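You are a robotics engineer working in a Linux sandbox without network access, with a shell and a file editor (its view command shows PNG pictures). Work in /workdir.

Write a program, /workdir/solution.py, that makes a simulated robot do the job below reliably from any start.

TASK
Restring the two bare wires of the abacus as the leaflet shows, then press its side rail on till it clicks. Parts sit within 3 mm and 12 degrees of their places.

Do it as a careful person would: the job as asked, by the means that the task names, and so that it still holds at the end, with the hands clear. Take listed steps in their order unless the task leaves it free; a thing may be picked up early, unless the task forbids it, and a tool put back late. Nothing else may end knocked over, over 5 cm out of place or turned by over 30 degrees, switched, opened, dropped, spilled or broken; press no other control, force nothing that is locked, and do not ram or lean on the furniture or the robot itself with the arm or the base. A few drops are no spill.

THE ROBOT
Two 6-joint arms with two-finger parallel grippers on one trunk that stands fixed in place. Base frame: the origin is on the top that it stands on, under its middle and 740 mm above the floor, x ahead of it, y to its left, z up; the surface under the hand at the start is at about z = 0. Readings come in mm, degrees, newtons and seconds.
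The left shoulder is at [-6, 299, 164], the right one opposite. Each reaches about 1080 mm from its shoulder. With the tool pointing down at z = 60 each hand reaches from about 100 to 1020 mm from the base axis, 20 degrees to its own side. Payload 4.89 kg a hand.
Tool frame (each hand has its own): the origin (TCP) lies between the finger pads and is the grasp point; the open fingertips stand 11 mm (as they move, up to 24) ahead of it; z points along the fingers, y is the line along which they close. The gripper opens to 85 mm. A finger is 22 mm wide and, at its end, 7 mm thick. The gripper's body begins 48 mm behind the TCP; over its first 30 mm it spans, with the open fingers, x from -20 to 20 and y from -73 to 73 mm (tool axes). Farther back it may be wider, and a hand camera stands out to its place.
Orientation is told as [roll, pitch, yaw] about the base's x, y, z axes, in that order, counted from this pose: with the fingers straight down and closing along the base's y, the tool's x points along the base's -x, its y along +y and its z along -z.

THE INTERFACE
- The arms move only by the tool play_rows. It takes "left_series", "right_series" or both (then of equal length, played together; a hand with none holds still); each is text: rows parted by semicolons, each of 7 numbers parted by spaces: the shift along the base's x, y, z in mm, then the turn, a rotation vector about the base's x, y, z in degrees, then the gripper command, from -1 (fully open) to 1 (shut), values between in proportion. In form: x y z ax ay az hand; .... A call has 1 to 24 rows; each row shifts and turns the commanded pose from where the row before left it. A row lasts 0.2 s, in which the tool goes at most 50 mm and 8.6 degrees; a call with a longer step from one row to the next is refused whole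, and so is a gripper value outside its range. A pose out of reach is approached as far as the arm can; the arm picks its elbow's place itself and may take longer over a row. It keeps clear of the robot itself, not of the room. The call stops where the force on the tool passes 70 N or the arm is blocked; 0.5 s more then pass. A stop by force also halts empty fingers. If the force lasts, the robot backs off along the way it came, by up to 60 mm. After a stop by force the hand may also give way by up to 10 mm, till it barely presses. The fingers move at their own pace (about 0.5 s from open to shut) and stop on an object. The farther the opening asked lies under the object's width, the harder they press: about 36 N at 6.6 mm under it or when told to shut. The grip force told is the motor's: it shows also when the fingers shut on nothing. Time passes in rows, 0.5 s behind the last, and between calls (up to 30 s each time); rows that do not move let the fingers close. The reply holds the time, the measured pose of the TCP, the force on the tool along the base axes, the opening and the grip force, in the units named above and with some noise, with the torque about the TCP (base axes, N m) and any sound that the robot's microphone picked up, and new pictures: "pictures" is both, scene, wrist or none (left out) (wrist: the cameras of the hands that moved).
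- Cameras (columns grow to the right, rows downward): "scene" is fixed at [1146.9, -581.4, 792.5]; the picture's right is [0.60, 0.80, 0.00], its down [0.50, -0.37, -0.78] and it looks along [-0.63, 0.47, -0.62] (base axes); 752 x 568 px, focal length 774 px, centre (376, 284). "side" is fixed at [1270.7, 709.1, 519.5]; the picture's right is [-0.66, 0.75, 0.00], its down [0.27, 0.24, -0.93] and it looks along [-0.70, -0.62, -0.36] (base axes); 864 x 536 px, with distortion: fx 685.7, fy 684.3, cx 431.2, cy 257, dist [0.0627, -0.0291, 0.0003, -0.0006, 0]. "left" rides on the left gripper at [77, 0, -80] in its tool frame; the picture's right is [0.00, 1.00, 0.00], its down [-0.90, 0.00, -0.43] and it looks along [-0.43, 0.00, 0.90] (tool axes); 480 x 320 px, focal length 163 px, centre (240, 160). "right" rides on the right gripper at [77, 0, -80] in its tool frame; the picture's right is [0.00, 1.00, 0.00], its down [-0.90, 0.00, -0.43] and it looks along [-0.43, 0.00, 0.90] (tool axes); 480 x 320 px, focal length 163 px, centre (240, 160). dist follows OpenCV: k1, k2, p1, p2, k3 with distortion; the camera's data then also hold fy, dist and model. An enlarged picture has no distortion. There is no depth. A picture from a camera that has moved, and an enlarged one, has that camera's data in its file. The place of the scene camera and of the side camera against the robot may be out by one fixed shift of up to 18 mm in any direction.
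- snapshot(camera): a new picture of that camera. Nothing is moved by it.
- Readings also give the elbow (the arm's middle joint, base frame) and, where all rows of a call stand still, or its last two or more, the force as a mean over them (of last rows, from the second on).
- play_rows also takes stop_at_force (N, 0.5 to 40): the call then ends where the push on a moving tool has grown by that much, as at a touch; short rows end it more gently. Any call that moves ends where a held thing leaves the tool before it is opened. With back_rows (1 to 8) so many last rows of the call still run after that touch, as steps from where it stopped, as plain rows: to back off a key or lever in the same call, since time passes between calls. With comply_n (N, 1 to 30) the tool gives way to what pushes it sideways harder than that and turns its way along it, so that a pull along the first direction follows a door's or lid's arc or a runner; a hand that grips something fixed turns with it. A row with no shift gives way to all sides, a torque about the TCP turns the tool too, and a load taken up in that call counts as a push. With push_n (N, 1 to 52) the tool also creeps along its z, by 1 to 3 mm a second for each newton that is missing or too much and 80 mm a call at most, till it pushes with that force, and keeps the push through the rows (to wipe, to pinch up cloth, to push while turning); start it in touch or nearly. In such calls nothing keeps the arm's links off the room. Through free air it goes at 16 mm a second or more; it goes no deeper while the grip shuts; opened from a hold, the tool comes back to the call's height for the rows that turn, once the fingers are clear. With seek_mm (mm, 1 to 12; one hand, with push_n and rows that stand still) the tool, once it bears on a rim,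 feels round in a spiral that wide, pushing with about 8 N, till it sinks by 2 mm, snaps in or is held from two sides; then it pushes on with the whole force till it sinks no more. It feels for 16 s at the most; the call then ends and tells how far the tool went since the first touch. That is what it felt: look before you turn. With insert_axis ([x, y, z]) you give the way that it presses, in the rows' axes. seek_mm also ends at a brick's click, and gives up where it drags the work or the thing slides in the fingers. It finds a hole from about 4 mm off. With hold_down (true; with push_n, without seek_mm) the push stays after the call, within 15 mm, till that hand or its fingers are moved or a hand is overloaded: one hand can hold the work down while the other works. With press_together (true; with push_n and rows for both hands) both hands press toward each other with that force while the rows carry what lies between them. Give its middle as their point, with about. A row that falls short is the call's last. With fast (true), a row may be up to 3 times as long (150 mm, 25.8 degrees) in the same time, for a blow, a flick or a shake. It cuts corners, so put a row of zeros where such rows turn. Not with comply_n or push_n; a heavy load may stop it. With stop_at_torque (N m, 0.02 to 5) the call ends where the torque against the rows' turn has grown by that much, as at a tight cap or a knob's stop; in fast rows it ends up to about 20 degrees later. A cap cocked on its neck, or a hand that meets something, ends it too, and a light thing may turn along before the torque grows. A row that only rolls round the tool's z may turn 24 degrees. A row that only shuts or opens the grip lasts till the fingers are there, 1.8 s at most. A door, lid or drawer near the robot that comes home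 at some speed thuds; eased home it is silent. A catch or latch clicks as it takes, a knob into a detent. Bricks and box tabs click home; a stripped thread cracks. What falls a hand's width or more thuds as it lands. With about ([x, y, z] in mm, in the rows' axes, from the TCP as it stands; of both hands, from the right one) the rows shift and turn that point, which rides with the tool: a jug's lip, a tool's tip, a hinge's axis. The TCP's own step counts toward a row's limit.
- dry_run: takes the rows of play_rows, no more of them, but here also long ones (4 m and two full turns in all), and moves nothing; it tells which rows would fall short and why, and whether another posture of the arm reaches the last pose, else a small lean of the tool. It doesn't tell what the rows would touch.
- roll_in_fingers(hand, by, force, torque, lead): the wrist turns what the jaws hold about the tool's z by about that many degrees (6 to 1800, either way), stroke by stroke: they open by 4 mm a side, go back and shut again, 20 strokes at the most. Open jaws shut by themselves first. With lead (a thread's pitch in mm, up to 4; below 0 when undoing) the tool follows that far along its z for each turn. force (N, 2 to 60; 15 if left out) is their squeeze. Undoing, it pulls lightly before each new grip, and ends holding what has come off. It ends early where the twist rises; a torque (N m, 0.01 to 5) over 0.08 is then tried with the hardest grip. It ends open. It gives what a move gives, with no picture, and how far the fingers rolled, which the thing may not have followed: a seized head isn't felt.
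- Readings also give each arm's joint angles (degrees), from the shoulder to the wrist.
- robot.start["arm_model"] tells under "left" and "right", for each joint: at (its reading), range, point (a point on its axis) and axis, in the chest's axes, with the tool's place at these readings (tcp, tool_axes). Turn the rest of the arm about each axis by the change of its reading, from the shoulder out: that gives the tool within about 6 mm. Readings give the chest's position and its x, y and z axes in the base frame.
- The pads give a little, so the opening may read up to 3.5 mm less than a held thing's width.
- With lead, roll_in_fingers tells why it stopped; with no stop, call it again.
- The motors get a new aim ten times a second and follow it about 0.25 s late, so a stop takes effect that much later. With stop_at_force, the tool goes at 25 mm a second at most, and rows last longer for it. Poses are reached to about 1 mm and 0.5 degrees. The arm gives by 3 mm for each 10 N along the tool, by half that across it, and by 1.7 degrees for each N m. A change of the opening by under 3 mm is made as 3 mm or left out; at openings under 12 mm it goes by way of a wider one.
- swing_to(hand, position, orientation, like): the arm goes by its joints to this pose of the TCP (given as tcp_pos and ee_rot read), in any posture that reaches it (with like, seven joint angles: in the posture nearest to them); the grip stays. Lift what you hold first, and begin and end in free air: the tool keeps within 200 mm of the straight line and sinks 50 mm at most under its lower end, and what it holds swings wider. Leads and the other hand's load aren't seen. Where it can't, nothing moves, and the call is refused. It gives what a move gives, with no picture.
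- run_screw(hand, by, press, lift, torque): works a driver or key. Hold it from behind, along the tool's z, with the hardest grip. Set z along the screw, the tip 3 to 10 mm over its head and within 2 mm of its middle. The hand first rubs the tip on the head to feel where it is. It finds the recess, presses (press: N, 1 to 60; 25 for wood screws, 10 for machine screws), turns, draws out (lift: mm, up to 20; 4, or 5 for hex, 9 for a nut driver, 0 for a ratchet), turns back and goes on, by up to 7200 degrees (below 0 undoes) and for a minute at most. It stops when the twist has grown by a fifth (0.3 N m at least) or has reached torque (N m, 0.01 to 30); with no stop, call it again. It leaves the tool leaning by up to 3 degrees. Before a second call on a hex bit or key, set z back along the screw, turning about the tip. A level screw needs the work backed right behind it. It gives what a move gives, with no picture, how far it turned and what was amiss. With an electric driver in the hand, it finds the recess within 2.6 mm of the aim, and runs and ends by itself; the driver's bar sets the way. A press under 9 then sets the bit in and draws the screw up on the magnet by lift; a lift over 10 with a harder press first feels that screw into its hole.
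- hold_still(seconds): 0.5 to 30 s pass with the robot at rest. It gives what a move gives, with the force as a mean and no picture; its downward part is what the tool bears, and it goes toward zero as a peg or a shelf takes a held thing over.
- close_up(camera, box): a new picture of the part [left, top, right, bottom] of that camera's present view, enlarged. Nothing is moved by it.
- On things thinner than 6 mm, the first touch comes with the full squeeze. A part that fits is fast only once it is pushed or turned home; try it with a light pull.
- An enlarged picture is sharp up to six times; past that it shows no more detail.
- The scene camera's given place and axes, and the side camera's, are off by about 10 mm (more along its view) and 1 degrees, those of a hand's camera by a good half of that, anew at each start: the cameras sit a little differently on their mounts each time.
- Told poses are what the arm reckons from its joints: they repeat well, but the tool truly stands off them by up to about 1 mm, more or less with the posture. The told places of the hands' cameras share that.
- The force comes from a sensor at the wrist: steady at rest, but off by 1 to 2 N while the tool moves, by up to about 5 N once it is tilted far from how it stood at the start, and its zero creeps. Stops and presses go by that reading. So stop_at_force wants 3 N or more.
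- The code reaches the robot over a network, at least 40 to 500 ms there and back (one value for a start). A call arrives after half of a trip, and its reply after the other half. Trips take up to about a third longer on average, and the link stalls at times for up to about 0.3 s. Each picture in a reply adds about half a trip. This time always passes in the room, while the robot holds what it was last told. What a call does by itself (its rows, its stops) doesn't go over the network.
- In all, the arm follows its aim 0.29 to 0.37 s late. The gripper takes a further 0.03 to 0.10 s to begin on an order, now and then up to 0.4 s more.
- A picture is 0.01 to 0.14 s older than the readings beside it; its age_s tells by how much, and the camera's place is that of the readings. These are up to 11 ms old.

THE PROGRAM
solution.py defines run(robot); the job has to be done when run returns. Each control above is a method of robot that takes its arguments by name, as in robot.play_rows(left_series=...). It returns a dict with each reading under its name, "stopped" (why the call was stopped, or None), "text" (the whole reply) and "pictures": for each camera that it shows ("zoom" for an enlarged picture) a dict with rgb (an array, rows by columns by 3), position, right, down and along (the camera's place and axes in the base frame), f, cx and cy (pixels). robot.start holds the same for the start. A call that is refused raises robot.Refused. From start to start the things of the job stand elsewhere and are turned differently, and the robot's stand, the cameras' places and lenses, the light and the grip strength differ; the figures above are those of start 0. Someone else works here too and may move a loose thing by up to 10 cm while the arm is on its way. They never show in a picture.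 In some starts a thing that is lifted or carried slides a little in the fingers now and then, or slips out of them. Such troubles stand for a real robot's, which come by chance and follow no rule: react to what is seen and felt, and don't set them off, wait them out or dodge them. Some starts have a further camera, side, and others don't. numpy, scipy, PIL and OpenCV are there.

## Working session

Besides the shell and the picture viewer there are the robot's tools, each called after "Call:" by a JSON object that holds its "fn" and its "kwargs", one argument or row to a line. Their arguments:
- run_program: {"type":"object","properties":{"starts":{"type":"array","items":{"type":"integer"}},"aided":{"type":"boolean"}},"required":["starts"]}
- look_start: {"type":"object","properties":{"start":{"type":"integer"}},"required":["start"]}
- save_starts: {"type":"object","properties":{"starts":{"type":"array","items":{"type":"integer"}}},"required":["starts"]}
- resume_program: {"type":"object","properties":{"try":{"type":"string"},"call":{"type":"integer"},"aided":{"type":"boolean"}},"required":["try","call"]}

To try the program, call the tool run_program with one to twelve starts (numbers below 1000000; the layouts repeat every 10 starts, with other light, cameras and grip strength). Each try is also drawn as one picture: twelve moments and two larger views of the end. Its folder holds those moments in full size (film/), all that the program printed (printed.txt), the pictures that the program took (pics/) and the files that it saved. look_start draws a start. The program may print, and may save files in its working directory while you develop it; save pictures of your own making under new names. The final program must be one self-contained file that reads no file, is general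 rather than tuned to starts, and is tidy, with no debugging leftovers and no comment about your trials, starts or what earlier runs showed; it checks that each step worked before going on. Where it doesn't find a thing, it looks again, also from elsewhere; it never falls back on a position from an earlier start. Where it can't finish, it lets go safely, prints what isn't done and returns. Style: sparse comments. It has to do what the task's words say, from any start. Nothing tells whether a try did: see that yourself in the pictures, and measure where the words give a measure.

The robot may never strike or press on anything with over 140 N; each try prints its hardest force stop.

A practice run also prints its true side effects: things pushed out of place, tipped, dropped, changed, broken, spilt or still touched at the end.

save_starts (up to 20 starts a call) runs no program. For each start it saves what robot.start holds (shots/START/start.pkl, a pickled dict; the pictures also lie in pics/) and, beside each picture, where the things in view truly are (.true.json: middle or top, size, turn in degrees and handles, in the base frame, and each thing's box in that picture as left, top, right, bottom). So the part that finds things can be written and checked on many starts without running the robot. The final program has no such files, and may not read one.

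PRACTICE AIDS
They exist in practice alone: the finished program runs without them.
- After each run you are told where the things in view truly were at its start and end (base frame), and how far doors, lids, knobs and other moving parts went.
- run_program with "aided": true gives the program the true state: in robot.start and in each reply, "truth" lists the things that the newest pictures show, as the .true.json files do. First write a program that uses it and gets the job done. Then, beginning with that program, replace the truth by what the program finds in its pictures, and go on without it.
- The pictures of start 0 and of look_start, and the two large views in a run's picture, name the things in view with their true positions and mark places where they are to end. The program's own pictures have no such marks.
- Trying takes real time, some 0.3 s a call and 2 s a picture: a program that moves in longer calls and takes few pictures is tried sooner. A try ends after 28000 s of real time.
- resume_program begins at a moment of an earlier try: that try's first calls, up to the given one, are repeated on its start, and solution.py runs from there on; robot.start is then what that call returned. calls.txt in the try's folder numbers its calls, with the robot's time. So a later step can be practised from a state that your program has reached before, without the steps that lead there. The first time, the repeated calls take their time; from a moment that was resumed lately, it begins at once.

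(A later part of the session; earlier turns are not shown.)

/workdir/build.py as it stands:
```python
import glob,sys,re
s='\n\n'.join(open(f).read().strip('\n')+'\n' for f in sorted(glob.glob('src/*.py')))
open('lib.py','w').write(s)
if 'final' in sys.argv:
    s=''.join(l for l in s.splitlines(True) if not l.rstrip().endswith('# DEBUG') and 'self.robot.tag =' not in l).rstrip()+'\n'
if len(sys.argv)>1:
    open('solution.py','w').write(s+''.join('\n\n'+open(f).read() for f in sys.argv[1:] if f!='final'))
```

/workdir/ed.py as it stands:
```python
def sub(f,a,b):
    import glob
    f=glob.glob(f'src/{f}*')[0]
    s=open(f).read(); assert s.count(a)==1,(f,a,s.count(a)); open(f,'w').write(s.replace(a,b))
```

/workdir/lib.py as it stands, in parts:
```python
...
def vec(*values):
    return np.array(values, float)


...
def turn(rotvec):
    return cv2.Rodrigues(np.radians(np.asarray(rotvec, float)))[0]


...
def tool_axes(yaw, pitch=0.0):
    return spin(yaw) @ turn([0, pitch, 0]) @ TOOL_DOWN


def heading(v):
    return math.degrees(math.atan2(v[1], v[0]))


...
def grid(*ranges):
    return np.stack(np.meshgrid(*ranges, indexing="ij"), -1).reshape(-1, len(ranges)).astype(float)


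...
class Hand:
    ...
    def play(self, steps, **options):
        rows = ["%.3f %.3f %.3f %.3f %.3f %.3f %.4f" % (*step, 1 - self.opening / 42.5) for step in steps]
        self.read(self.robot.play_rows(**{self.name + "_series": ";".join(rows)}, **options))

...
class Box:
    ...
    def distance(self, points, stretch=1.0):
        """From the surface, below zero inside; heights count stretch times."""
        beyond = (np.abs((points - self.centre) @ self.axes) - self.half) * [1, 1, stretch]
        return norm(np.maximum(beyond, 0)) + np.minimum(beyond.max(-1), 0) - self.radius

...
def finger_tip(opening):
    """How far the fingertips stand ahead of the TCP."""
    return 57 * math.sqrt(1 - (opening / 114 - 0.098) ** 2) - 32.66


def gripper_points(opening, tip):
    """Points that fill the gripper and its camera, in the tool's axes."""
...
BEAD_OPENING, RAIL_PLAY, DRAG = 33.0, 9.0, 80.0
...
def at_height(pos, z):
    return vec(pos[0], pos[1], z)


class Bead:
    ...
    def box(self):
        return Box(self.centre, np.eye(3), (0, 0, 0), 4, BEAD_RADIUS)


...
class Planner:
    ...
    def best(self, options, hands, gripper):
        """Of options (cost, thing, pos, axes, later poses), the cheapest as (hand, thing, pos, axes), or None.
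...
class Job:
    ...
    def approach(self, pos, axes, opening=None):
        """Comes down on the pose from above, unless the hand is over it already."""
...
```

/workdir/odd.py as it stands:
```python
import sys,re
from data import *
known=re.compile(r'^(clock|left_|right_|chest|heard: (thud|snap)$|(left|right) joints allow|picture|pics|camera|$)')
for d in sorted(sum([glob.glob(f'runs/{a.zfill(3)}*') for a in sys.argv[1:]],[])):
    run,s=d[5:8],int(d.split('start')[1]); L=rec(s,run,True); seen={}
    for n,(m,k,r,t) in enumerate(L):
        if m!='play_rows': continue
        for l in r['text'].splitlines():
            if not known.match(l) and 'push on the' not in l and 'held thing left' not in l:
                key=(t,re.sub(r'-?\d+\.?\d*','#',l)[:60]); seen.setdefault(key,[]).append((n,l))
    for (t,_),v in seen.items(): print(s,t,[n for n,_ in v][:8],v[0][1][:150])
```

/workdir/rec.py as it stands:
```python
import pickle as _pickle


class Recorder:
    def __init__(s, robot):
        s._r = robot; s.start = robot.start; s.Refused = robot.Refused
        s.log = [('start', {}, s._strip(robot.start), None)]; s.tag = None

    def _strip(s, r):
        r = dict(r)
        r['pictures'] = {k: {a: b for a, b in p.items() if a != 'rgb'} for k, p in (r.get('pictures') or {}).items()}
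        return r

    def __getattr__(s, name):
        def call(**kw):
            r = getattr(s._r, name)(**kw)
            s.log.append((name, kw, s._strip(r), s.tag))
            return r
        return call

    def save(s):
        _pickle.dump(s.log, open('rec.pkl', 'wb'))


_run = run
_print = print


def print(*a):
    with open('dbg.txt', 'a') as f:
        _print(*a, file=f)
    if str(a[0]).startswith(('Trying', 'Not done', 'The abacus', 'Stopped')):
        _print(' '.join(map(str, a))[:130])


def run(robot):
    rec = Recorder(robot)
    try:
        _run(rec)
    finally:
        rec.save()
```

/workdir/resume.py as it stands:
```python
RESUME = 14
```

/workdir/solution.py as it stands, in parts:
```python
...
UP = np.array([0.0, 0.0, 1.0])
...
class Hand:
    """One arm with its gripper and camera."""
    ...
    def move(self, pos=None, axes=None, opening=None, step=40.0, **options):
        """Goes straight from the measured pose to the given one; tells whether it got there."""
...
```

```bash
cd /workdir && grep -l "lowered 13.3" runs/023*/dbg.txt; grep -l "rail on \[5.8 5.7" runs/022*/dbg.txt; for f in $(grep -l "lowered 13.3" runs/023*/dbg.txt) $(grep -l "rail on \[5.8 5.7" runs/022*/dbg.txt); do sed -n '/STEP lay/,$p' $f | cut -c1-140; grep gauge $f; echo; done
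```

```text
runs/023_start103/dbg.txt
runs/022_start94/dbg.txt
STEP lay
gauge left [-0.03  0.14 -0.05 -0.25  0.31 -1.4 ] [ 5.0466e+02 -1.1947e+02 -1.0000e-02  9.0010e+01] [1.   0.95 0.8  1.   1.  ]
  rail [543.7 304.8  13.8] [-26.7   0.1 -16.7] 0.67
  plan left -17 [ 0.  0. -0.] [-55.   -0.   19.5]
  close 1.0
  grip [ 0.3  0.  -0. ] 22.0 [-0.5  0.   1. ]
  wires [ 0.   -0.49 -0.    0.02] [0.89 0.5 ]
  held [ 0.11 -0.26  2.55] [-0.01  0.32  0.  ] 1.0 22.0
  settled [-0.18 -0.4   0.44] [-0.02 -0.11 -0.13]
  lowered 13.3 [-0.8  0.7  0.1]  True
  held [ 0.1  -0.22  0.6 ] [-0.    0.11  0.  ] 1.0 22.0
  settled [-0.21 -0.09  0.16] [ 0.37  0.19 -0.13]
  lowered 6.9 [0.  1.1 2. ]  True
  held [-0.01 -0.03  0.38] [-0.01  0.07  0.  ] 1.0 22.0
  settled [ 0.08 -0.17  0.17] [ 0.1  -0.12 -0.03]
  lowered 6.7 [-0.5  0.6  2.4]  True
  held [-0.11 -0.24 -0.25] [-0.    0.02  0.  ] 1.0 22.0
  settled [0.45 0.12 0.12] [ 0.08  0.08 -0.03]
  lowered 9.4 [-0.9  0.9 -0.2]  True
  held [ 0.07 -0.11 -0.07] [-0.    0.03  0.  ] 1.0 22.0
  settled [ 0.32 -0.29 -0.23] [-0.15 -0.12  0.07]
  lowered 7.0 [-0.2  0.4  1.6]  True
  held [ 0.2   0.09 -0.24] [-0.01  0.01  0.  ] 1.0 22.0
  settled [0.74 0.47 0.04] [ 0.24 -0.23  0.27]
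  lowered 8.6 [-0.7  1.1  1.3]  True
Trying again: the rail did not go over its pegs
  lay [0. 0. 1.] [ 407.9 -112.2   12.2]
survey [ 5.04764928e+02 -1.20490701e+02 -3.14812598e-03  9.01129105e+01] 1.0 [ 408.  -114.     0.   -89.4] 0.85 [('d', 480, 26, 15)]
  rail [ 503.  -133.   166.2] [-2.9 -3.5 91.9] 0.28
  rail on [26.  16.3]
  rail [ 408.1 -113.     9.3] [ -0.2   0.3 -89.5] 0.9
  plan right -89 [ 0.  0. -0.] [-25.    0.   19.5]
  close 1.0
  grip [-0.2  0.2  0.5] 22.0 [ 0.  -0.4  0.7]
  wires [ 0.63  0.04  0.   -0.06] [0.82 0.44]
  held [-0.54  0.28 -1.93] [-0.   -0.44  0.  ] 1.0 22.0
  settled [-0.13 -0.18 -0.01] [-0.06 -0.1  -0.15]
  lowered 3.3 [ 0.1 -0.3  0.6]  True
  rail [ 504.3 -120.1  184.5] [ 0.4 -0.1 90.2] 0.9
  rail on [2.3 3.1]
STEP pre
  touch [ 0.1 -0.1  0.3] [ 0.7 -0.4  0.9] 
  push 12 [0.6 0.1 0. ] [-0.2 -1.1 11.8] 
  push 22 [ 0.9 -0.2 -0.6] [-1.9 -1.9 21.3] heard: snap
  rail [ 504.6 -120.2  183.2] [ 0.3 -0.  90. ] 0.92
  rail on [1.4 1.5]
The abacus is strung and its rail is on.
gauge right [-0.02 -0.16 -0.14  0.26  0.18  0.78] [ 5.0493e+02 -1.2013e+02 -1.0000e-02  9.0110e+01] [0.99 0.91 0.9  1.   1.  ]
gauge left [-0.03  0.14 -0.05 -0.25  0.31 -1.4 ] [ 5.0466e+02 -1.1947e+02 -1.0000e-02  9.0010e+01] [1.   0.95 0.8  1.   1.  ]

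STEP lay
gauge left [ 0.09  0.07 -0.02  4.57  0.29  3.91] [ 5.0491e+02 -1.1842e+02 -1.0000e-02  8.9910e+01] [0.27 0.57 0.6  0.92 0.76]
  rail [630.9 295.5  18.9] [ -2.3  -3.  -42.2] 0.69
  plan left -42 [-4. -1.  0.] [-25.   -0.   19.5]
  close 0.07407407407407407
Trying again: the rail is not where it was
survey [ 5.05025972e+02 -1.19575176e+02  1.56297737e-02  8.99636617e+01] 1.0 [622. 304.   0. -42.] 0.89 [('d', 478, 28, 11)]
  rail [ 505.5 -127.3  187.6] [-97.6  -4.8  89.2] 0.27
  rail on [ 8.5 17.5]
  rail [631.1 295.6  18.4] [ -2.2  -2.9 -42.1] 0.76
  plan left -42 [-4. -1.  0.] [-25.    0.   19.5]
  close 0.08333333333333333
Trying again: the rail is not where it was
survey [ 5.05025972e+02 -1.19575176e+02  1.56297737e-02  8.99636617e+01] 1.0 [620. 306.   0. -42.] 0.89 [('d', 480, 28, 12)]
  rail [ 500.6 -111.6  182.4] [-3.   7.1 88. ] 0.37
  rail on [19.2 15.7]
  rail [632.5 294.4  18.1] [ -2.7  -2.9 -42.1] 0.79
  plan left -42 [-4. -0.  0.] [-25.    0.   19.5]
  close 0.4444444444444444
  grip [0.5 0.8 0.2] 22.1 [0.4 0.3 1.1]
  wires [-0.06 -0.47  0.    0.05] [0.73 0.39]
  held [-0.3  -0.74 -3.44] [-0.    7.99 -0.  ] 0.53 22.1
  settled [ 0.11 -0.32  0.  ] [-0.19 -0.    0.04]
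  lowered 2.6 [ 0.9 -0.2  2.3]  True
  rail [ 508.3 -116.9  185.9] [-1.6 -0.4 90.4] 0.74
  rail on [5.8 5.7]
Trying again: the step does not show as done
survey [ 5.05025972e+02 -1.19575176e+02  1.56297737e-02  8.99636617e+01] 1.0 [ 5.78e+02 -7.16e+02  0.00e+00 -6.00e-01] 0.21 [('d', 484, 26, 
  rail [ 504.7 -119.3  184.3] [-0.   0.1 90. ] 0.94
  rail on [2.5 2.2]
STEP pre
  touch [-0.   0.4  0.7] [ 0.6 -0.5  1.7] 
  push 12 [-0.  -0.  -0.5] [-0.3 -3.3 12. ] heard: snap
  rail [ 504.8 -119.1  183.2] [-0.7 -0.1 90. ] 0.81
  rail on [1.1 1.6]
The abacus is strung and its rail is on.
gauge right [-0.06 -0.03  0.04  0.19  0.27  0.48] [ 5.0476e+02 -1.1990e+02  3.0000e-02  8.9940e+01] [1.   0.98 0.91 1.   1.  ]
gauge left [ 0.09  0.07 -0.02  4.57  0.29  3.91] [ 5.0491e+02 -1.1842e+02 -1.0000e-02  8.9910e+01] [0.27 0.57 0.6  0.92 0.76]
```

```bash
cd /workdir && cat > yoff.py <<'E'
import sys,re,glob,numpy as np
for f in sorted(sum([glob.glob(f'runs/{a}*/dbg.txt') for a in sys.argv[1:]],[])):
    hand=None; b={'left':[],'right':[]}; out=[]; rail=False
    for l in open(f):
        m=re.match(r'  plan (\w+)',l)
        if m: hand=m.group(1)
        if l.startswith('STEP lay'): rail=True
        m=re.match(r'  held \[(.*?)\]',l)
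        if m:
            v=np.array(m.group(1).split(),float)
            if rail: out.append('y%.2f'%v[1])
            else: b[hand].append(v[1])
        if l.startswith('  lowered'): out.append('low '+l.split()[1]+' '+hand+' beads %.2f+-%.2f(%d)'%(np.mean(b[hand] or [9]),np.std(b[hand] or [0]),len(b[hand])))
    print(f[5:17],out[:4])
E
python3 yoff.py 018 022 023
```

```text
018_start71/ ['y1.19', 'low 2.2 left beads -0.55+-0.19(10)']
018_start72/ ['y0.49', 'low 1.1 right beads 0.43+-0.18(14)']
018_start74/ ['y-1.40', 'low 2.2 left beads 9.00+-0.00(0)']
018_start75/ ['y0.75', 'low 2.0 left beads -0.64+-0.07(6)']
018_start76/ ['y-0.20', 'low 1.6 right beads 0.03+-0.15(14)']
018_start77/ ['y-0.47', 'low 2.6 right beads -0.31+-0.31(17)']
018_start78/ ['y0.96', 'low 2.8 left beads -0.27+-0.30(14)']
018_start79/ ['y0.22', 'low 3.9 right beads 0.02+-0.20(30)']
018_start83/ ['y0.73', 'low 8.0 right beads 0.53+-0.23(14)', 'y-0.07', 'low 8.0 right beads 0.53+-0.23(14)']
022_start90/ ['y0.29', 'low 2.0 left beads -0.93+-0.17(6)']
022_start91/ ['y-1.20', 'low 1.9 left beads 0.35+-0.07(5)']
022_start92/ ['y0.19', 'low 3.6 right beads 0.43+-0.22(15)']
022_start93/ ['y0.45', 'low 1.5 right beads -0.03+-0.16(14)']
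022_start94/ ['y-0.74', 'low 2.6 left beads 9.00+-0.00(0)']
022_start95/ ['y-0.59', 'low 2.6 left beads -0.94+-0.16(8)']
022_start96/ ['y0.65', 'low 3.0 left beads 9.00+-0.00(0)']
022_start97/ ['y-0.55', 'low 2.3 right beads 0.01+-0.15(14)']
022_start98/ ['y0.64', 'low 1.5 left beads 1.02+-0.20(14)']
022_start99/ ['y-0.93', 'low 2.1 left beads 0.10+-0.00(1)']
023_start100 ['y-0.78', 'low 1.4 left beads -0.93+-0.24(9)']
023_start101 ['y0.45', 'low 2.5 left beads 0.45+-0.28(5)']
023_start102 ['y-0.46', 'low 2.7 right beads -0.16+-0.14(13)']
023_start103 ['y-0.26', 'low 13.3 left beads 9.00+-0.00(0)', 'y-0.22', 'low 6.9 left beads 9.00+-0.00(0)']
023_start104 ['y-0.02', 'low 2.1 right beads 0.36+-0.14(14)']
023_start105 ['y-1.31', 'low 5.0 left beads -0.51+-0.30(6)']
023_start106 []
023_start107 ['y-0.92', 'low 2.2 right beads -0.17+-0.25(14)']
023_start108 ['y-0.06', 'low 2.8 left beads -0.48+-0.17(14)']
023_start109 ['y-0.58', 'low 2.6 left beads 9.00+-0.00(0)']
```

```bash
cd /workdir && cp solution.py v/sol_026.py && cat > probe_lift.py <<'E'
def run(robot):
    hand = Hand(robot, "left")
    hand.opening = 13
    print(hand.pos, hand.width)
    for k in range(10):
        hand.move(hand.pos + 2 * UP, step=1)
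        print(hand.pos, hand.force, hand.width, hand.stopped, hand.heard)
    hand.move(hand.pos + 25 * UP)
    print(hand.pos, hand.force, hand.width, hand.stopped, hand.heard)
E
python3 build.py probe_lift.py; tail -5 runs/025_start117/calls.txt | cut -c1-200; grep -n "left" runs/025_start117/calls.txt | tail -6 | cut -c1-160
```

```text
359 665.3 s close_up
360 668.5 s play_rows
361 669.7 s play_rows
362 671.1 s play_rows
363 674.5 s play_rows
```

Call:
{"fn": "resume_program", "kwargs": {
  "try": "025_start117",
  "call": 361
}}

```text
start 117: the program ran to its end; ended at 683 s after 11 calls; force stops 1, the hardest at 70 N; side effects: abacus rail is still touched; picture: runs/027_start117/film.png
truly, at the start (base frame, mm): light abacus bead middle [493.0, -336.0, 16.0], turned 90.0 degrees; light abacus bead middle [559.0, -338.0, 16.0], turned 90.0 degrees; light abacus bead middle [510.0, 126.0, 16.0], turned 10.0 degrees; light abacus bead middle [412.0, -420.0, 16.0], turned 81.0 degrees; dark abacus bead middle [494.0, -451.0, 16.0], turned 90.0 degrees; dark abacus bead middle [530.0, 62.0, 16.0], turned 55.0 degrees; light abacus bead middle [557.0, -394.0, 16.0], turned 90.0 degrees; light abacus bead middle [433.0, -365.0, 16.0], turned 7.0 degrees; light abacus bead middle [601.0, 38.0, 6.0], turned 140.0 degrees; light abacus bead middle [494.0, -394.0, 16.0], turned 90.0 degrees; light abacus bead middle [624.0, -395.0, 16.0], turned 90.0 degrees; dark abacus bead middle [610.0, 151.0, 16.0], turned -28.0 degrees; dark abacus bead middle [556.0, -453.0, 16.0], turned 90.0 degrees; light abacus bead middle [685.0, -96.0, 6.0], turned 180.0 degrees; abacus side rail middle [523.0, 234.0, 23.0], turned -163.0 degrees; open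 abacus frame middle [505.0, -120.0, 100.0], turned 90.0 degrees
truly, at the end (base frame, mm): light abacus bead middle [493.0, -336.0, 16.0], turned 90.0 degrees; light abacus bead middle [559.0, -338.0, 16.0], turned 90.0 degrees; light abacus bead middle [510.0, 126.0, 16.0], turned 10.0 degrees; light abacus bead middle [412.0, -420.0, 16.0], turned 81.0 degrees; dark abacus bead middle [494.0, -451.0, 16.0], turned 90.0 degrees; dark abacus bead middle [530.0, 62.0, 16.0], turned 55.0 degrees; light abacus bead middle [557.0, -394.0, 16.0], turned 90.0 degrees; light abacus bead middle [433.0, -365.0, 16.0], turned 7.0 degrees; light abacus bead middle [601.0, 38.0, 6.0], turned 140.0 degrees; light abacus bead middle [494.0, -394.0, 16.0], turned 90.0 degrees; light abacus bead middle [624.0, -395.0, 16.0], turned 90.0 degrees; dark abacus bead middle [610.0, 151.0, 16.0], turned -28.0 degrees; dark abacus bead middle [556.0, -453.0, 16.0], turned 90.0 degrees; light abacus bead middle [685.0, -96.0, 6.0], turned 180.0 degrees; abacus side rail middle [503.0, -120.0, 231.0], turned 89.0 degrees; open abacus frame middle [505.0, -120.0, 100.0], turned 90.0 degrees
[502.  -94.2 207. ] 22.0
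[502.  -94.5 208.3] [ 0.7  0.9 -0.9] 22.0 None 
[502.1 -94.2 210.4] [ 0.8  0.7 -0.6] 22.0 None 
[502.  -94.5 212.2] [ 0.5  0.7 -0.9] 22.0 None 
[502.2 -94.5 214. ] [ 0.7  0.3 -0.7] 22.0 None 
[502.3 -94.2 216.1] [ 0.2  0.7 -1. ] 22.0 None 
[502.3 -94.5 218.7] [ 0.4  0.6 -0.4] 22.0 None 
[502.1 -94.4 220.7] [ 0.5  0.4 -0.5] 22.0 None 
[501.9 -94.3 222.4] [ 0.5  0.7 -0.8] 22.0 None 
[502.1 -94.5 224.4] [ 0.3  0.2 -0.7] 22.0 None 
[502.3 -94.4 226.1] [ 0.7 -0.1 -0.5] 22.0 None 
[502.1 -94.4 251.4] [ 0.   0.  -1.2] 22.0 None
```

```bash
cd /workdir && cat > probe_lift.py <<'E'
def run(robot):
    hand = Hand(robot, "left")
    hand.opening = 13
    hand.move(at_height(hand.pos, 250), step=25)
    print(hand.pos, hand.force, hand.width, hand.stopped, hand.heard)
E
python3 build.py probe_lift.py
```

```text
(no output)
```

Call:
{"fn": "resume_program", "kwargs": {
  "try": "025_start117",
  "call": 361
}}

```text
start 117: the program ran to its end; ended at 671 s after 1 calls; force stops 0; side effects: abacus rail is still touched; picture: runs/028_start117/film.png
truly, at the start (base frame, mm): light abacus bead middle [493.0, -336.0, 16.0], turned 90.0 degrees; light abacus bead middle [559.0, -338.0, 16.0], turned 90.0 degrees; light abacus bead middle [510.0, 126.0, 16.0], turned 10.0 degrees; light abacus bead middle [412.0, -420.0, 16.0], turned 81.0 degrees; dark abacus bead middle [494.0, -451.0, 16.0], turned 90.0 degrees; dark abacus bead middle [530.0, 62.0, 16.0], turned 55.0 degrees; light abacus bead middle [557.0, -394.0, 16.0], turned 90.0 degrees; light abacus bead middle [433.0, -365.0, 16.0], turned 7.0 degrees; light abacus bead middle [601.0, 38.0, 6.0], turned 140.0 degrees; light abacus bead middle [494.0, -394.0, 16.0], turned 90.0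 degrees; light abacus bead middle [624.0, -395.0, 16.0], turned 90.0 degrees; dark abacus bead middle [610.0, 151.0, 16.0], turned -28.0 degrees; dark abacus bead middle [556.0, -453.0, 16.0], turned 90.0 degrees; light abacus bead middle [685.0, -96.0, 6.0], turned 180.0 degrees; abacus side rail middle [523.0, 234.0, 23.0], turned -163.0 degrees; open abacus frame middle [505.0, -120.0, 100.0], turned 90.0 degrees
truly, at the end (base frame, mm): light abacus bead middle [493.0, -336.0, 16.0], turned 90.0 degrees; light abacus bead middle [559.0, -338.0, 16.0], turned 90.0 degrees; light abacus bead middle [510.0, 126.0, 16.0], turned 10.0 degrees; light abacus bead middle [412.0, -420.0, 16.0], turned 81.0 degrees; dark abacus bead middle [494.0, -451.0, 16.0], turned 90.0 degrees; dark abacus bead middle [530.0, 62.0, 16.0], turned 55.0 degrees; light abacus bead middle [557.0, -394.0, 16.0], turned 90.0 degrees; light abacus bead middle [433.0, -365.0, 16.0], turned 7.0 degrees; light abacus bead middle [601.0, 38.0, 6.0], turned 140.0 degrees; light abacus bead middle [494.0, -394.0, 16.0], turned 90.0 degrees; light abacus bead middle [624.0, -395.0, 16.0], turned 90.0 degrees; dark abacus bead middle [610.0, 151.0, 16.0], turned -28.0 degrees; dark abacus bead middle [556.0, -453.0, 16.0], turned 90.0 degrees; light abacus bead middle [685.0, -96.0, 6.0], turned 180.0 degrees; abacus side rail middle [503.0, -120.0, 229.0], turned 89.0 degrees; open abacus frame middle [505.0, -120.0, 100.0], turned 90.0 degrees
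[501.7 -94.4 249.2] [ 0.1  0.4 -1.4] 22.0 None
```

```bash
cd /workdir && python3 - <<'E'
from ed import sub
sub('60','''            if hand.stopped:
                hand.play([(*shift / 24, 0, 0, 0)] * 24, push_n=5)
''','''            if hand.stopped:
                hand.move(hand.pos - 1.5 * UP)
                print("  preload", (hand.pos - pos).round(1), hand.force)  # DEBUG
                hand.move(hand.pos + shift, step=1.5, stop_at_force=9)
''')
sub('60','for attempt in range(6):','for attempt in range(10):')
E
python3 build.py rec.py resume.py
```

```text
(no output)
```

Call:
{"fn": "resume_program", "kwargs": {
  "try": "024_start117",
  "call": 57
}}

```text
start 117: the program ran to its end; ended at 1008 s after 455 calls; force stops 0; side effects: none; picture: runs/029_start117/film.png
truly, at the start (base frame, mm): light abacus bead middle [493.0, -336.0, 16.0], turned 90.0 degrees; light abacus bead middle [559.0, -338.0, 16.0], turned 90.0 degrees; light abacus bead middle [510.0, 126.0, 16.0], turned 10.0 degrees; light abacus bead middle [412.0, -420.0, 16.0], turned 81.0 degrees; dark abacus bead middle [494.0, -451.0, 16.0], turned 90.0 degrees; dark abacus bead middle [530.0, 62.0, 16.0], turned 55.0 degrees; light abacus bead middle [557.0, -394.0, 16.0], turned 90.0 degrees; light abacus bead middle [433.0, -365.0, 16.0], turned 7.0 degrees; light abacus bead middle [601.0, 38.0, 6.0], turned 140.0 degrees; light abacus bead middle [494.0, -394.0, 16.0], turned 90.0 degrees; light abacus bead middle [624.0, -395.0, 16.0], turned 90.0 degrees; dark abacus bead middle [610.0, 151.0, 16.0], turned -28.0 degrees; dark abacus bead middle [556.0, -453.0, 16.0], turned 90.0 degrees; light abacus bead middle [685.0, -96.0, 6.0], turned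 180.0 degrees; abacus side rail middle [523.0, 234.0, 23.0], turned -163.0 degrees; open abacus frame middle [505.0, -120.0, 100.0], turned 90.0 degrees
truly, at the end (base frame, mm): light abacus bead middle [493.0, -336.0, 16.0], turned 90.0 degrees; light abacus bead middle [559.0, -338.0, 16.0], turned 90.0 degrees; light abacus bead middle [510.0, 126.0, 16.0], turned 10.0 degrees; light abacus bead middle [412.0, -420.0, 16.0], turned 81.0 degrees; dark abacus bead middle [494.0, -451.0, 16.0], turned 90.0 degrees; dark abacus bead middle [530.0, 62.0, 16.0], turned 55.0 degrees; light abacus bead middle [557.0, -394.0, 16.0], turned 90.0 degrees; light abacus bead middle [433.0, -365.0, 16.0], turned 7.0 degrees; light abacus bead middle [601.0, 38.0, 6.0], turned 140.0 degrees; light abacus bead middle [494.0, -394.0, 16.0], turned 90.0 degrees; light abacus bead middle [624.0, -395.0, 16.0], turned 90.0 degrees; dark abacus bead middle [610.0, 151.0, 16.0], turned -28.0 degrees; dark abacus bead middle [556.0, -453.0, 16.0], turned 90.0 degrees; light abacus bead middle [685.0, -96.0, 6.0], turned 180.0 degrees; abacus side rail middle [438.0, -117.0, 11.0], turned -93.0 degrees
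Trying again: the fingers had no room round the rail
Trying again: the fingers had no room round the rail
Trying again: the fingers had no room round the rail
Trying again: the fingers had no room round the rail
Trying again: the fingers had no room round the rail
Trying again: the fingers had no room round the rail
Trying again: the fingers had no room round the rail
Trying again: the fingers had no room round the rail
Trying again: the fingers had no room round the rail
Trying again: the fingers had no room round the rail
Not done: laying the rail on; pressing the rail home
```

```bash
cd /workdir && grep -E "drag|preload|survey" runs/029_start117/dbg.txt | cut -c1-150 | sed "s/\[('.*//"
```

```text
survey [ 508. -122.    0.   90.] 0.64 [ 464.  -116.     0.   -90.6] 0.62 
  drag right -30 [ -0. -25.   0.] [-80.   1.  -0.] [0.2 0.2 0.5] [0.1 0.2 1.5]
  preload [0.2 0.2 0.5] [-0.1 -0.2  3.6]
  dragged [-80.4  -0.   -1.2] [ 0.4 -0.1  0.3] None
survey [ 508. -122.    0.   90.] 0.59 [ 466.  -112.     0.    88.2] 0.53 
  drag right 0 [ -1. -25.   0.] [-80.   3.   0.] [-0.1  0.3  0.3] [0.2 0.9 1.2]
  preload [-0.1  0.3  0.2] [0.5 0.8 3.5]
  dragged [-80.4  -0.2  -1.4] [0.  0.2 0.1] None
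survey [ 504. -122.    0.   90.] 0.72 [ 434.  -118.     0.   -91.2] 0.58 
  drag right 0 [ -0. -15.   0.] [-80.   2.  -0.] [  0.3  -0.2 -10.6] [ 0.2 -0.4  0.8]
  preload [  0.4  -0.2 -10.6] [ 0.1 -0.2  3. ]
  dragged [-80.4  -1.1 -12.5] [0.6 0.5 0.8] None
survey [ 506. -122.    0.   90.] 0.8 [ 434.  -118.     0.    88.2] 0.63 
  drag right 0 [ -0. -15.   0.] [-80.   3.   0.] [  1.    0.2 -10.4] [-0.2  0.3  1.3]
  preload [  0.9   0.4 -10.5] [-0.3 -0.3  5.6]
  dragged [-80.6   1.  -11.8] [ 0.7 -0.6  0.1] None
survey [ 504. -120.    0.   90.] 0.75 [ 434.  -118.     0.    88.2] 0.6 
  drag right 0 [ -0. -15.   0.] [-80.   3.   0.] [  0.2  -0.1 -10.3] [0.1 0.1 0.4]
  preload [  0.3  -0.  -10.4] [-0.1 -0.4  2.7]
  dragged [-80.8  -0.2 -12.1] [ 0.2 -0.6  0.6] None
survey [ 504. -122.    0.   90.] 0.73 [ 436.  -118.     0.    88.2] 0.58 
  drag right 0 [ -0. -15.   0.] [-80.   3.   0.] [ -0.3   0.4 -10.5] [-0.5  0.4  0.9]
  preload [ -0.3   0.4 -10.6] [-1.6 -0.2  5.5]
  dragged [-80.8  -0.3 -12.3] [ 0.3  0.5 -0.1] None
survey [ 506. -122.    0.   90.] 0.81 [ 436.  -118.     0.    88.2] 0.62 
  drag right 0 [ -0. -15.   0.] [-80.   3.   0.] [ -0.    0.2 -10.2] [0.4 0.3 0.6]
  preload [  0.1   0.2 -10.5] [1.3 0.2 1.9]
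  dragged [-81.1   0.7 -12.2] [-0.1  0.4 -0.3] None
survey [ 504. -120.    0.   90.] 0.76 [ 436.  -118.     0.    87.6] 0.59 
  drag right 0 [ -1. -15.   0.] [-80.   3.   0.] [  0.3  -0.5 -10.5] [-3.8 -0.3  4.4]
  preload [  0.4  -0.5 -10.5] [-0.5 -0.6  3. ]
  dragged [-80.8   5.3 -12.1] [0.3 0.2 0.7] None
survey [ 504. -122.    0.   90.] 0.72 [ 438.  -118.     0.    88.2] 0.58 
  drag right 0 [ -0. -15.   0.] [-80.   3.   0.] [ -0.4   0.7 -10.4] [-0.4  0.1  0.3]
  preload [ -0.3   0.7 -10.5] [ 0.  -0.3  2.5]
  dragged [-81.3   0.3 -12.3] [ 0.5  0.2 -0.6] None
survey [ 506. -120.    0.   90.] 0.8 [ 438. -118.    0.   87.] 0.62 
  drag right 0 [ -1. -15.   0.] [-80.   4.   0.] [  0.8  -0.1 -10.5] [-0.1  0.1  0.4]
  preload [  0.8  -0.1 -10.6] [-0.8 -0.4  2.6]
  dragged [-80.4   5.1 -11.9] [ 0.   0.5 -0.5] None
```

View /workdir/runs/029_start117/film.png

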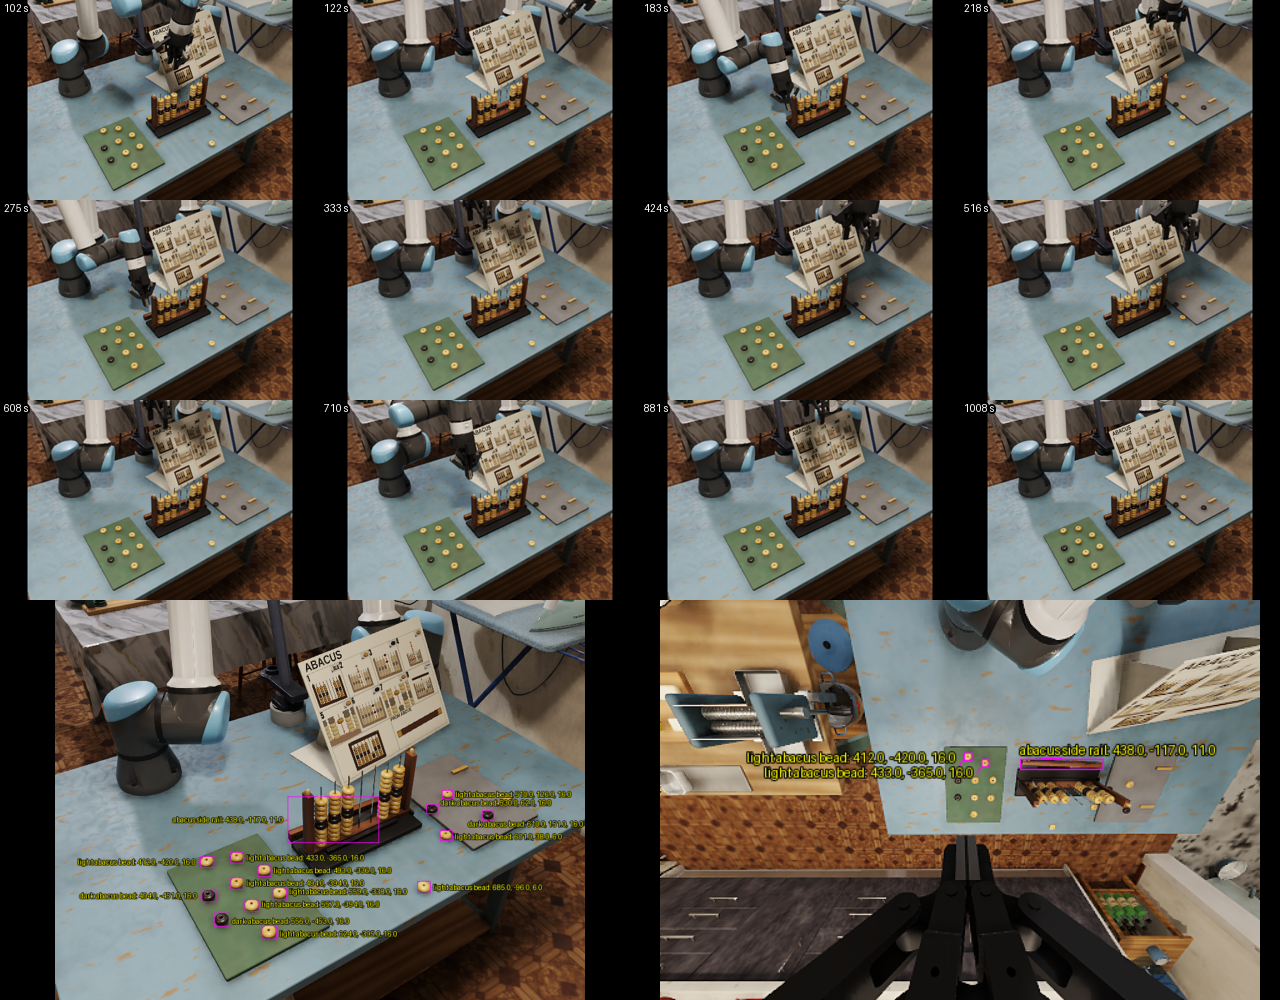

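```bash
cd /workdir && cat slips.py; python3 slips.py 018 022 023 012 2>&1 | tail -30
```

```text
import sys
from data import *
import re
tot={}
for d in sorted(sum([glob.glob(f'runs/{a.zfill(3)}*') for a in sys.argv[1:]],[])):
    run,s=d[5:8],int(d.split('start')[1]); L=rec(s,run,True); held=None; n_ok=[]
    for n,(m,k,r,t) in enumerate(L):
        if m!='play_rows': continue
        h='left' if 'left_series' in k else 'right'; cmd=(1-float(k[h+'_series'].split()[-1]))*42.5; w=r[h+'_width']
        if held is None and t in('pick','rail') and cmd<17 and w>20: held=[(n,t,r[h+'_tcp_pos'],w,'')]
        elif held is not None:
            if cmd>17: n_ok.append(held[0][3]); held=None; continue
            held.append((n,t,r[h+'_tcp_pos'],w,' '.join(l for l in r['text'].splitlines() if l.startswith('heard'))+(r['stopped'] or '')[:75]))
            if w<19:
                print(s,h,'after',len(n_ok)); [print('    ',*x) for x in held[:1]+held[1:][-3:]]; held=None
    print(s,'carries ok',len(n_ok),'corner',sum(w>23.7 for w in n_ok))
91 carries ok 15 corner 11
92 right after 7
     194 pick [626.6, -333.8, 35.7] 24.4 
     195 pick [625.8, -334.0, 229.8] 24.4 
     196 thread [578.3, -130.9, 229.5] 15.2 heard: thudstopped in row 9 (right hand): the held thing left the tool; the commanded 
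92 carries ok 15 corner 9
93 carries ok 17 corner 10
94 carries ok 16 corner 8
95 carries ok 15 corner 9
96 carries ok 15 corner 10
97 carries ok 15 corner 13
98 carries ok 16 corner 10
99 carries ok 15 corner 10
100 carries ok 15 corner 10
101 carries ok 15 corner 11
102 carries ok 16 corner 8
103 carries ok 17 corner 12
104 carries ok 17 corner 8
105 carries ok 15 corner 9
106 left after 14
     413 rail [574.6, 250.7, 45.4] 22.1 
     414 rail [574.0, 250.0, 250.3] 13.1 heard: thudstopped in row 9 (left hand): the held thing left the tool; the commanded p
106 carries ok 14 corner 11
107 carries ok 15 corner 13
108 left after 4
     134 pick [590.7, 328.6, 36.0] 24.0 
     135 pick [590.9, 328.4, 229.9] 24.0 
     136 thread [585.1, 257.3, 230.0] 16.0 heard: thudstopped in row 4 (left hand): the held thing left the tool; the commanded p
108 carries ok 16 corner 8
109 carries ok 15 corner 9
```

```bash
cd /workdir && python3 slips.py 018 022 012 2>&1 | grep -v "carries ok" | cut -c1-110 | head -48
```

```text
0 left after 0
     48 rail [500.4, 419.5, 46.9] 22.0 
     49 rail [500.4, 419.1, 290.1] 22.0 
     50 seat [490.3, 336.2, 289.7] 12.8 heard: thudstopped in row 4 (left hand): the held thing left the tool;
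71 left after 5
     185 pick [493.3, -251.9, 34.1] 24.4 
     186 pick [493.0, -251.9, 179.2] 13.3 stopped in row 4 (left hand): the held thing left the tool; the comm
71 left after 13
     419 pick [624.1, 403.6, 36.1] 24.1 
     420 pick [624.5, 403.4, 230.6] 22.9 
     421 thread [593.7, 223.2, 230.3] 15.9 heard: thudstopped in row 6 (left hand): the held thing left the to
71 right after 13
     455 pick [670.2, -81.7, 25.9] 24.4 
     456 pick [669.6, -81.9, 229.8] 24.4 
     457 thread [591.8, 77.5, 230.6] 16.5 heard: thudstopped in row 6 (right hand): the held thing left the to
74 right after 7
     230 pick [408.0, -128.2, 26.0] 24.4 
     231 pick [407.9, -128.2, 229.7] 24.4 
     232 thread [434.1, -120.2, 230.5] 13.2 heard: thudstopped in row 1 (right hand): the held thing left the 
78 left after 11
     271 pick [554.6, -203.9, 35.1] 24.5 
     272 pick [554.6, -203.5, 229.8] 24.5 
     273 thread [560.0, -104.9, 230.4] 15.3 heard: thudstopped in row 3 (left hand): the held thing left the t
83 right after 9
     286 pick [619.2, -198.1, 24.2] 24.4 
     287 pick [619.8, -197.9, 229.2] 24.4 
     288 thread [575.7, -118.7, 229.7] 16.4 heard: thudstopped in row 6 (right hand): the held thing left the 
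83 right after 12
     380 pick [599.2, 55.4, 35.8] 24.4 
     381 pick [599.5, 55.4, 229.9] 13.6 heard: thudstopped in row 5 (right hand): the held thing left the tool
92 right after 7
     194 pick [626.6, -333.8, 35.7] 24.4 
     195 pick [625.8, -334.0, 229.8] 24.4 
     196 thread [578.3, -130.9, 229.5] 15.2 heard: thudstopped in row 9 (right hand): the held thing left the 
```

```bash
cd /workdir && python3 - <<'E'
from ed import sub
sub('50','''        for end, yaw, lean, inward in grid((-1, 1), range(-150, 151, 30), (0, 15, 25, 35), (0, 7)):
            axes = turn(lean * np.cross(UP, way)) @ tool_axes(yaw)
            spot = at_height(centre + 100 * end * length - inward * way, 35)
            pos = spot - finger_tip(0) * axes[:, 2]
            steps = sum(box.distance(at_height(spot + DRAG * way, 0)) < 10 for box in scene.low)
            cost = lean / 15 + abs(yaw) / 100 + 3 * steps + 2 * ((lean > 0) != (inward > 0))
            options.append((cost, scene.rail_box, pos, axes, [(pos + DRAG * way, axes)]))
        return DRAG * way, self.best(options, hands, gripper_points(0, finger_tip(0)))
''','''        for along, end, lean in grid((-100, -50, 0, 50, 100), (-1, 1), range(5, 46, 5)):
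            axes = turn(lean * np.cross(UP, way)) @ tool_axes(heading(end * length))
            spot = at_height(centre + along * length - 3 * way, 35)
            pos = spot - axes @ vec(0, -np.sign(axes[:, 1] @ way) * DRAG_OPENING / 2, finger_tip(DRAG_OPENING))
            steps = sum(box.distance(at_height(spot + DRAG * way, 0)) < 10 for box in scene.low)
            options.append((lean / 10 + abs(along) / 100 + 3 * steps, scene.rail_box, pos, axes, [(pos + DRAG * way, axes)]))
        return DRAG * way, self.best(options, hands, gripper_points(DRAG_OPENING, finger_tip(DRAG_OPENING)))
''')
sub('50','BEAD_OPENING, RAIL_PLAY, DRAG = 33.0, 9.0, 80.0','BEAD_OPENING, RAIL_PLAY = 33.0, 9.0\nDRAG, DRAG_OPENING = 60.0, 24.0')
sub('60','self.approach(pos + 18 * UP, tool, 0)','self.approach(pos + 18 * UP, tool, DRAG_OPENING)')
E
python3 build.py rec.py resume.py; cat t_plan.py | head -20; cat data.py
```

```text
from sv import *
import time,sys
for run,s in RUNS:
    f=f'v/scene{s}.pkl'; L=rec(s,run,True)
    if not os.path.exists(f) or 'new' in sys.argv:
        pickle.dump(Scene(survey_views(run,s)[1],None,np.arange(-180,180,6)),open(f,'wb'))
    S=pickle.load(open(f,'rb'))
    for b in S.beads: b.axis=UP
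    class R: start=L[0][2]
    H=[Hand(R,n) for n in('left','right')]; P=Planner(S,H); t=time.time()
    def gap(h,pos,ax):
        b=arm_balls(h,pos,ax); return round(min((box.distance(b[:,:3])-b[:,3]).min() for box in S.tall[1:3]))
    c=at_height(S.rail,20); h,_,pos,tool=P.rail_grasp(c,spin(S.rail[3]),{k:(k.name=='left')*.6 for k in H}); lp,la=lookout(c,split_axes(tool)[0])
    V=[P.vantage(h,lp,la,w*la[:,1]) for w in(1,-1)]
    print(s,'rail',S.rail.round(),h.name,round(split_axes(tool)[0]),((c-pos)@tool).round(),'gap',gap(h,pos,tool),gap(h,at_height(pos,250),tool),[(round((v-lp)@la[:,1]),gap(h,v,la)) for v in V],end='\n    ')
    for b in S.beads:
        if b.doubt<10:
            ch=P.bead_grasp([b],{h:0 for h in H})
            if ch is None: print('NONE',b.centre[:2],round(b.doubt),end=' ')
            elif gap(ch[0],*ch[2:])<15 or norm(split_axes(ch[3])[1])>1: print(ch[0].name[0],b.centre[:2],'yaw',round(split_axes(ch[3])[0]),'lean',round(norm(split_axes(ch[3])[1])),'gap',gap(ch[0],*ch[2:]),end='; ')
import pickle,glob,numpy as np,cv2,os
from mont import mont
np.set_printoptions(precision=2,suppress=True,linewidth=170)
def load(start,run='*'):
    f=sorted(glob.glob(f'runs/{run}_start{start}/log.pkl'))[-1]
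    return pickle.load(open(f,'rb'))
def tag(e): return e[0] if isinstance(e[0],str) else e[0][0]
def bgr(e): return e[2]['rgb'][...,::-1].copy()
def rec(start,run='*',lazy=False):
    f=sorted(glob.glob(f'runs/{run}_start{start}*/rec.pkl'))
    f=[x for x in f if x.split('/')[1].split('_')[1]==f'start{start}'][-1]
    L=pickle.load(open(f,'rb')); d=os.path.dirname(f)
    Z=iter(sorted(glob.glob(f'{d}/pics/*_zoom.png'),key=lambda x:int(os.path.basename(x).split('_')[0])))
    for n,e in enumerate(L):
        for k,p in e[2]['pictures'].items():
            p['file']=next(Z) if k=='zoom' else f'{d}/pics/000_{k}.png'
            if not lazy: fill(p)
    return L
def fill(p):
    if 'rgb' not in p: p['rgb']=cv2.imread(p['file'])[...,::-1].copy()
    return p
def pics(L,t,hand):
    return [fill(e[2]['pictures']['zoom']) for e in L if e[3]==t and e[0]=='close_up' and e[1]['camera']==hand]
def show(v): return np.clip(np.nan_to_num(v.rgb if hasattr(v,'rgb') else v),0,255).astype(np.uint8)[...,::-1].copy()
def dots(im,px,col=(0,0,255),k=1):
    for u in np.reshape(px,(-1,2)):
        if np.all(np.abs(u)<5000): cv2.circle(im,tuple(np.round(((u+.5)*k-.5)*16).astype(int).tolist()),10,col,-1,cv2.LINE_AA,4)
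    return im
```

Call:
{"fn": "resume_program", "kwargs": {
  "try": "024_start117",
  "call": 57
}}

```text
start 117: the program ran to its end; ended at 566 s after 240 calls; force stops 0; side effects: none; picture: runs/030_start117/film.png
truly, at the start (base frame, mm): light abacus bead middle [493.0, -336.0, 16.0], turned 90.0 degrees; light abacus bead middle [559.0, -338.0, 16.0], turned 90.0 degrees; light abacus bead middle [510.0, 126.0, 16.0], turned 10.0 degrees; light abacus bead middle [412.0, -420.0, 16.0], turned 81.0 degrees; dark abacus bead middle [494.0, -451.0, 16.0], turned 90.0 degrees; dark abacus bead middle [530.0, 62.0, 16.0], turned 55.0 degrees; light abacus bead middle [557.0, -394.0, 16.0], turned 90.0 degrees; light abacus bead middle [433.0, -365.0, 16.0], turned 7.0 degrees; light abacus bead middle [601.0, 38.0, 6.0], turned 140.0 degrees; light abacus bead middle [494.0, -394.0, 16.0], turned 90.0 degrees; light abacus bead middle [624.0, -395.0, 16.0], turned 90.0 degrees; dark abacus bead middle [610.0, 151.0, 16.0], turned -28.0 degrees; dark abacus bead middle [556.0, -453.0, 16.0], turned 90.0 degrees; light abacus bead middle [685.0, -96.0, 6.0], turned 180.0 degrees; abacus side rail middle [523.0, 234.0, 23.0], turned -163.0 degrees; open abacus frame middle [505.0, -120.0, 100.0], turned 90.0 degrees
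truly, at the end (base frame, mm): light abacus bead middle [493.0, -336.0, 16.0], turned 90.0 degrees; light abacus bead middle [559.0, -338.0, 16.0], turned 90.0 degrees; light abacus bead middle [510.0, 126.0, 16.0], turned 10.0 degrees; light abacus bead middle [412.0, -420.0, 16.0], turned 81.0 degrees; dark abacus bead middle [494.0, -451.0, 16.0], turned 90.0 degrees; dark abacus bead middle [530.0, 62.0, 16.0], turned 55.0 degrees; light abacus bead middle [557.0, -394.0, 16.0], turned 90.0 degrees; light abacus bead middle [433.0, -365.0, 16.0], turned 7.0 degrees; light abacus bead middle [601.0, 38.0, 6.0], turned 140.0 degrees; light abacus bead middle [494.0, -394.0, 16.0], turned 90.0 degrees; light abacus bead middle [624.0, -395.0, 16.0], turned 90.0 degrees; dark abacus bead middle [610.0, 151.0, 16.0], turned -28.0 degrees; dark abacus bead middle [556.0, -453.0, 16.0], turned 90.0 degrees; light abacus bead middle [685.0, -96.0, 6.0], turned 180.0 degrees; abacus side rail middle [505.0, -120.0, 182.0], turned 90.0 degrees
Trying again: the fingers had no room round the rail
Trying again: the fingers had no room round the rail
Trying again: the fingers had no room round the rail
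The abacus is strung and its rail is on.
```

```bash
cd /workdir && cat runs/030_start117/dbg.txt | cut -c1-170 | sed "s/\[('.*//"; python3 odd.py 030
```

```text
STEP lay
survey [ 508. -122.    0.   90.] 0.64 [ 464.  -114.     0.   -91.2] 0.6 
  drag right 89 [ -1. -30.   0.] [-60.   1.  -0.] [ 0.2 -0.2 -4.9] [-0.5  0.4  1. ]
  preload [ 0.2 -0.2 -5.2] [0.4 0.1 2.7]
  dragged [-59.7  -0.2  -6.2] [0.1 0.6 0.8] None
Trying again: the fingers had no room round the rail
survey [ 504. -120.    0.   90.] 0.76 [ 426.  -116.     0.   -88.2] 0.61 
  rail [ 502.8 -116.7  170.2] [150.5   1.9  91.5] 0.39
  rail on [ 8.9 16.4]
  drag right 92 [ 0. -5.  0.] [-60.  -2.   0.] [  0.3   0.4 -13.7] [0.2 0.1 0.4]
  preload [  0.4   0.4 -13.7] [-0.6 -0.2  2.3]
  dragged [-61.9   0.5 -15.1] [-0.2 -0.1 -0.1] None
Trying again: the fingers had no room round the rail
survey [ 502. -120.    0.   90.] 0.73 [ 418.  -116.     0.   -89.4] 0.72 
  rail [ 503.3 -121.4  166.2] [ 0.7 -0.1 90.1] 0.4
  rail on [16.1 15.7]
gauge right [-0.01 -0.07 -0.07  0.84 -0.19  0.76] [ 505.42 -120.36   -0.     90.06] [1.   0.92 0.95 1.   0.92]
  rail [ 418.6 -116.4    8.7] [-179.9   -0.2  -89. ] 0.94
  drag right 91 [ 0. -5.  0.] [-60.  -1.   0.] [ -0.1  -0.3 -20.3] [0.1 0.3 0.6]
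  preload [ -0.1  -0.3 -20.4] [-0.3  0.2  2.9]
  dragged [-59.9  -0.7 -22. ] [0.  0.5 0.2] None
Trying again: the fingers had no room round the rail
survey [ 5.05415173e+02 -1.20359539e+02 -2.73172845e-03  9.00574402e+01] 1.0 [ 408.  -116.     0.   -88.8] 0.87 
  rail [ 507.  -123.1  168.8] [91.7 -1.  89.4] 0.42
  rail on [15.5 11.9]
  rail [ 408.9 -115.6    8.7] [178.2  -0.4 -88.6] 0.85
  plan right -89 [-0.  2.  0.] [-25.   -0.   19.5]
  close 0.5555555555555556
  grip [-0.4  0.6 -0.1] 22.0 [0.8 0.2 0.3]
  grip [0.4 0.2 0.3] 15.2 [ 0.1  0.7 -0.7]
  grip [-0.   0.3 -0.2] 22.0 [-1.2 -2.8 -0.3]
  wires [-0.19  0.05 -0.   -0.02] [0.93 0.41]
  held [ 1.34  0.01 -1.31] [-0.   -0.27 -0.  ] 1.0 22.0
  settled [ 0.38 -0.01 -0.19] [-0.27 -0.2  -0.14]
  lowered -0.3 [-0.3  0.  -0.1] heard: snap True
  rail [ 505.6 -120.7  183. ] [-0.5  0.  89.8] 0.83
  rail on [1.2 1.3]
STEP pre
  touch [ 0.6  0.6 -0.7] [-0.4 -0.3  0.3] 
  rail [ 505.1 -120.5  183.1] [-0.2  0.2 89.8] 0.85
  rail on [1.5 0.8]
The abacus is strung and its rail is on.
117 drag [35, 80, 143] stopped in row 18 (right hand): the force on the tool changed by as much as was asked; the commanded pose now lies on the row's line, as far along as 
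117 seat [222] stopped in row 22 (right hand): the force on the tool changed by as much as was asked; the commanded pose now lies on the row's line, as far along as 
117 press [233] stopped in row 16 (right hand): the force on the tool changed by as much as was asked; the commanded pose now lies on the row's line, as far along as 
```

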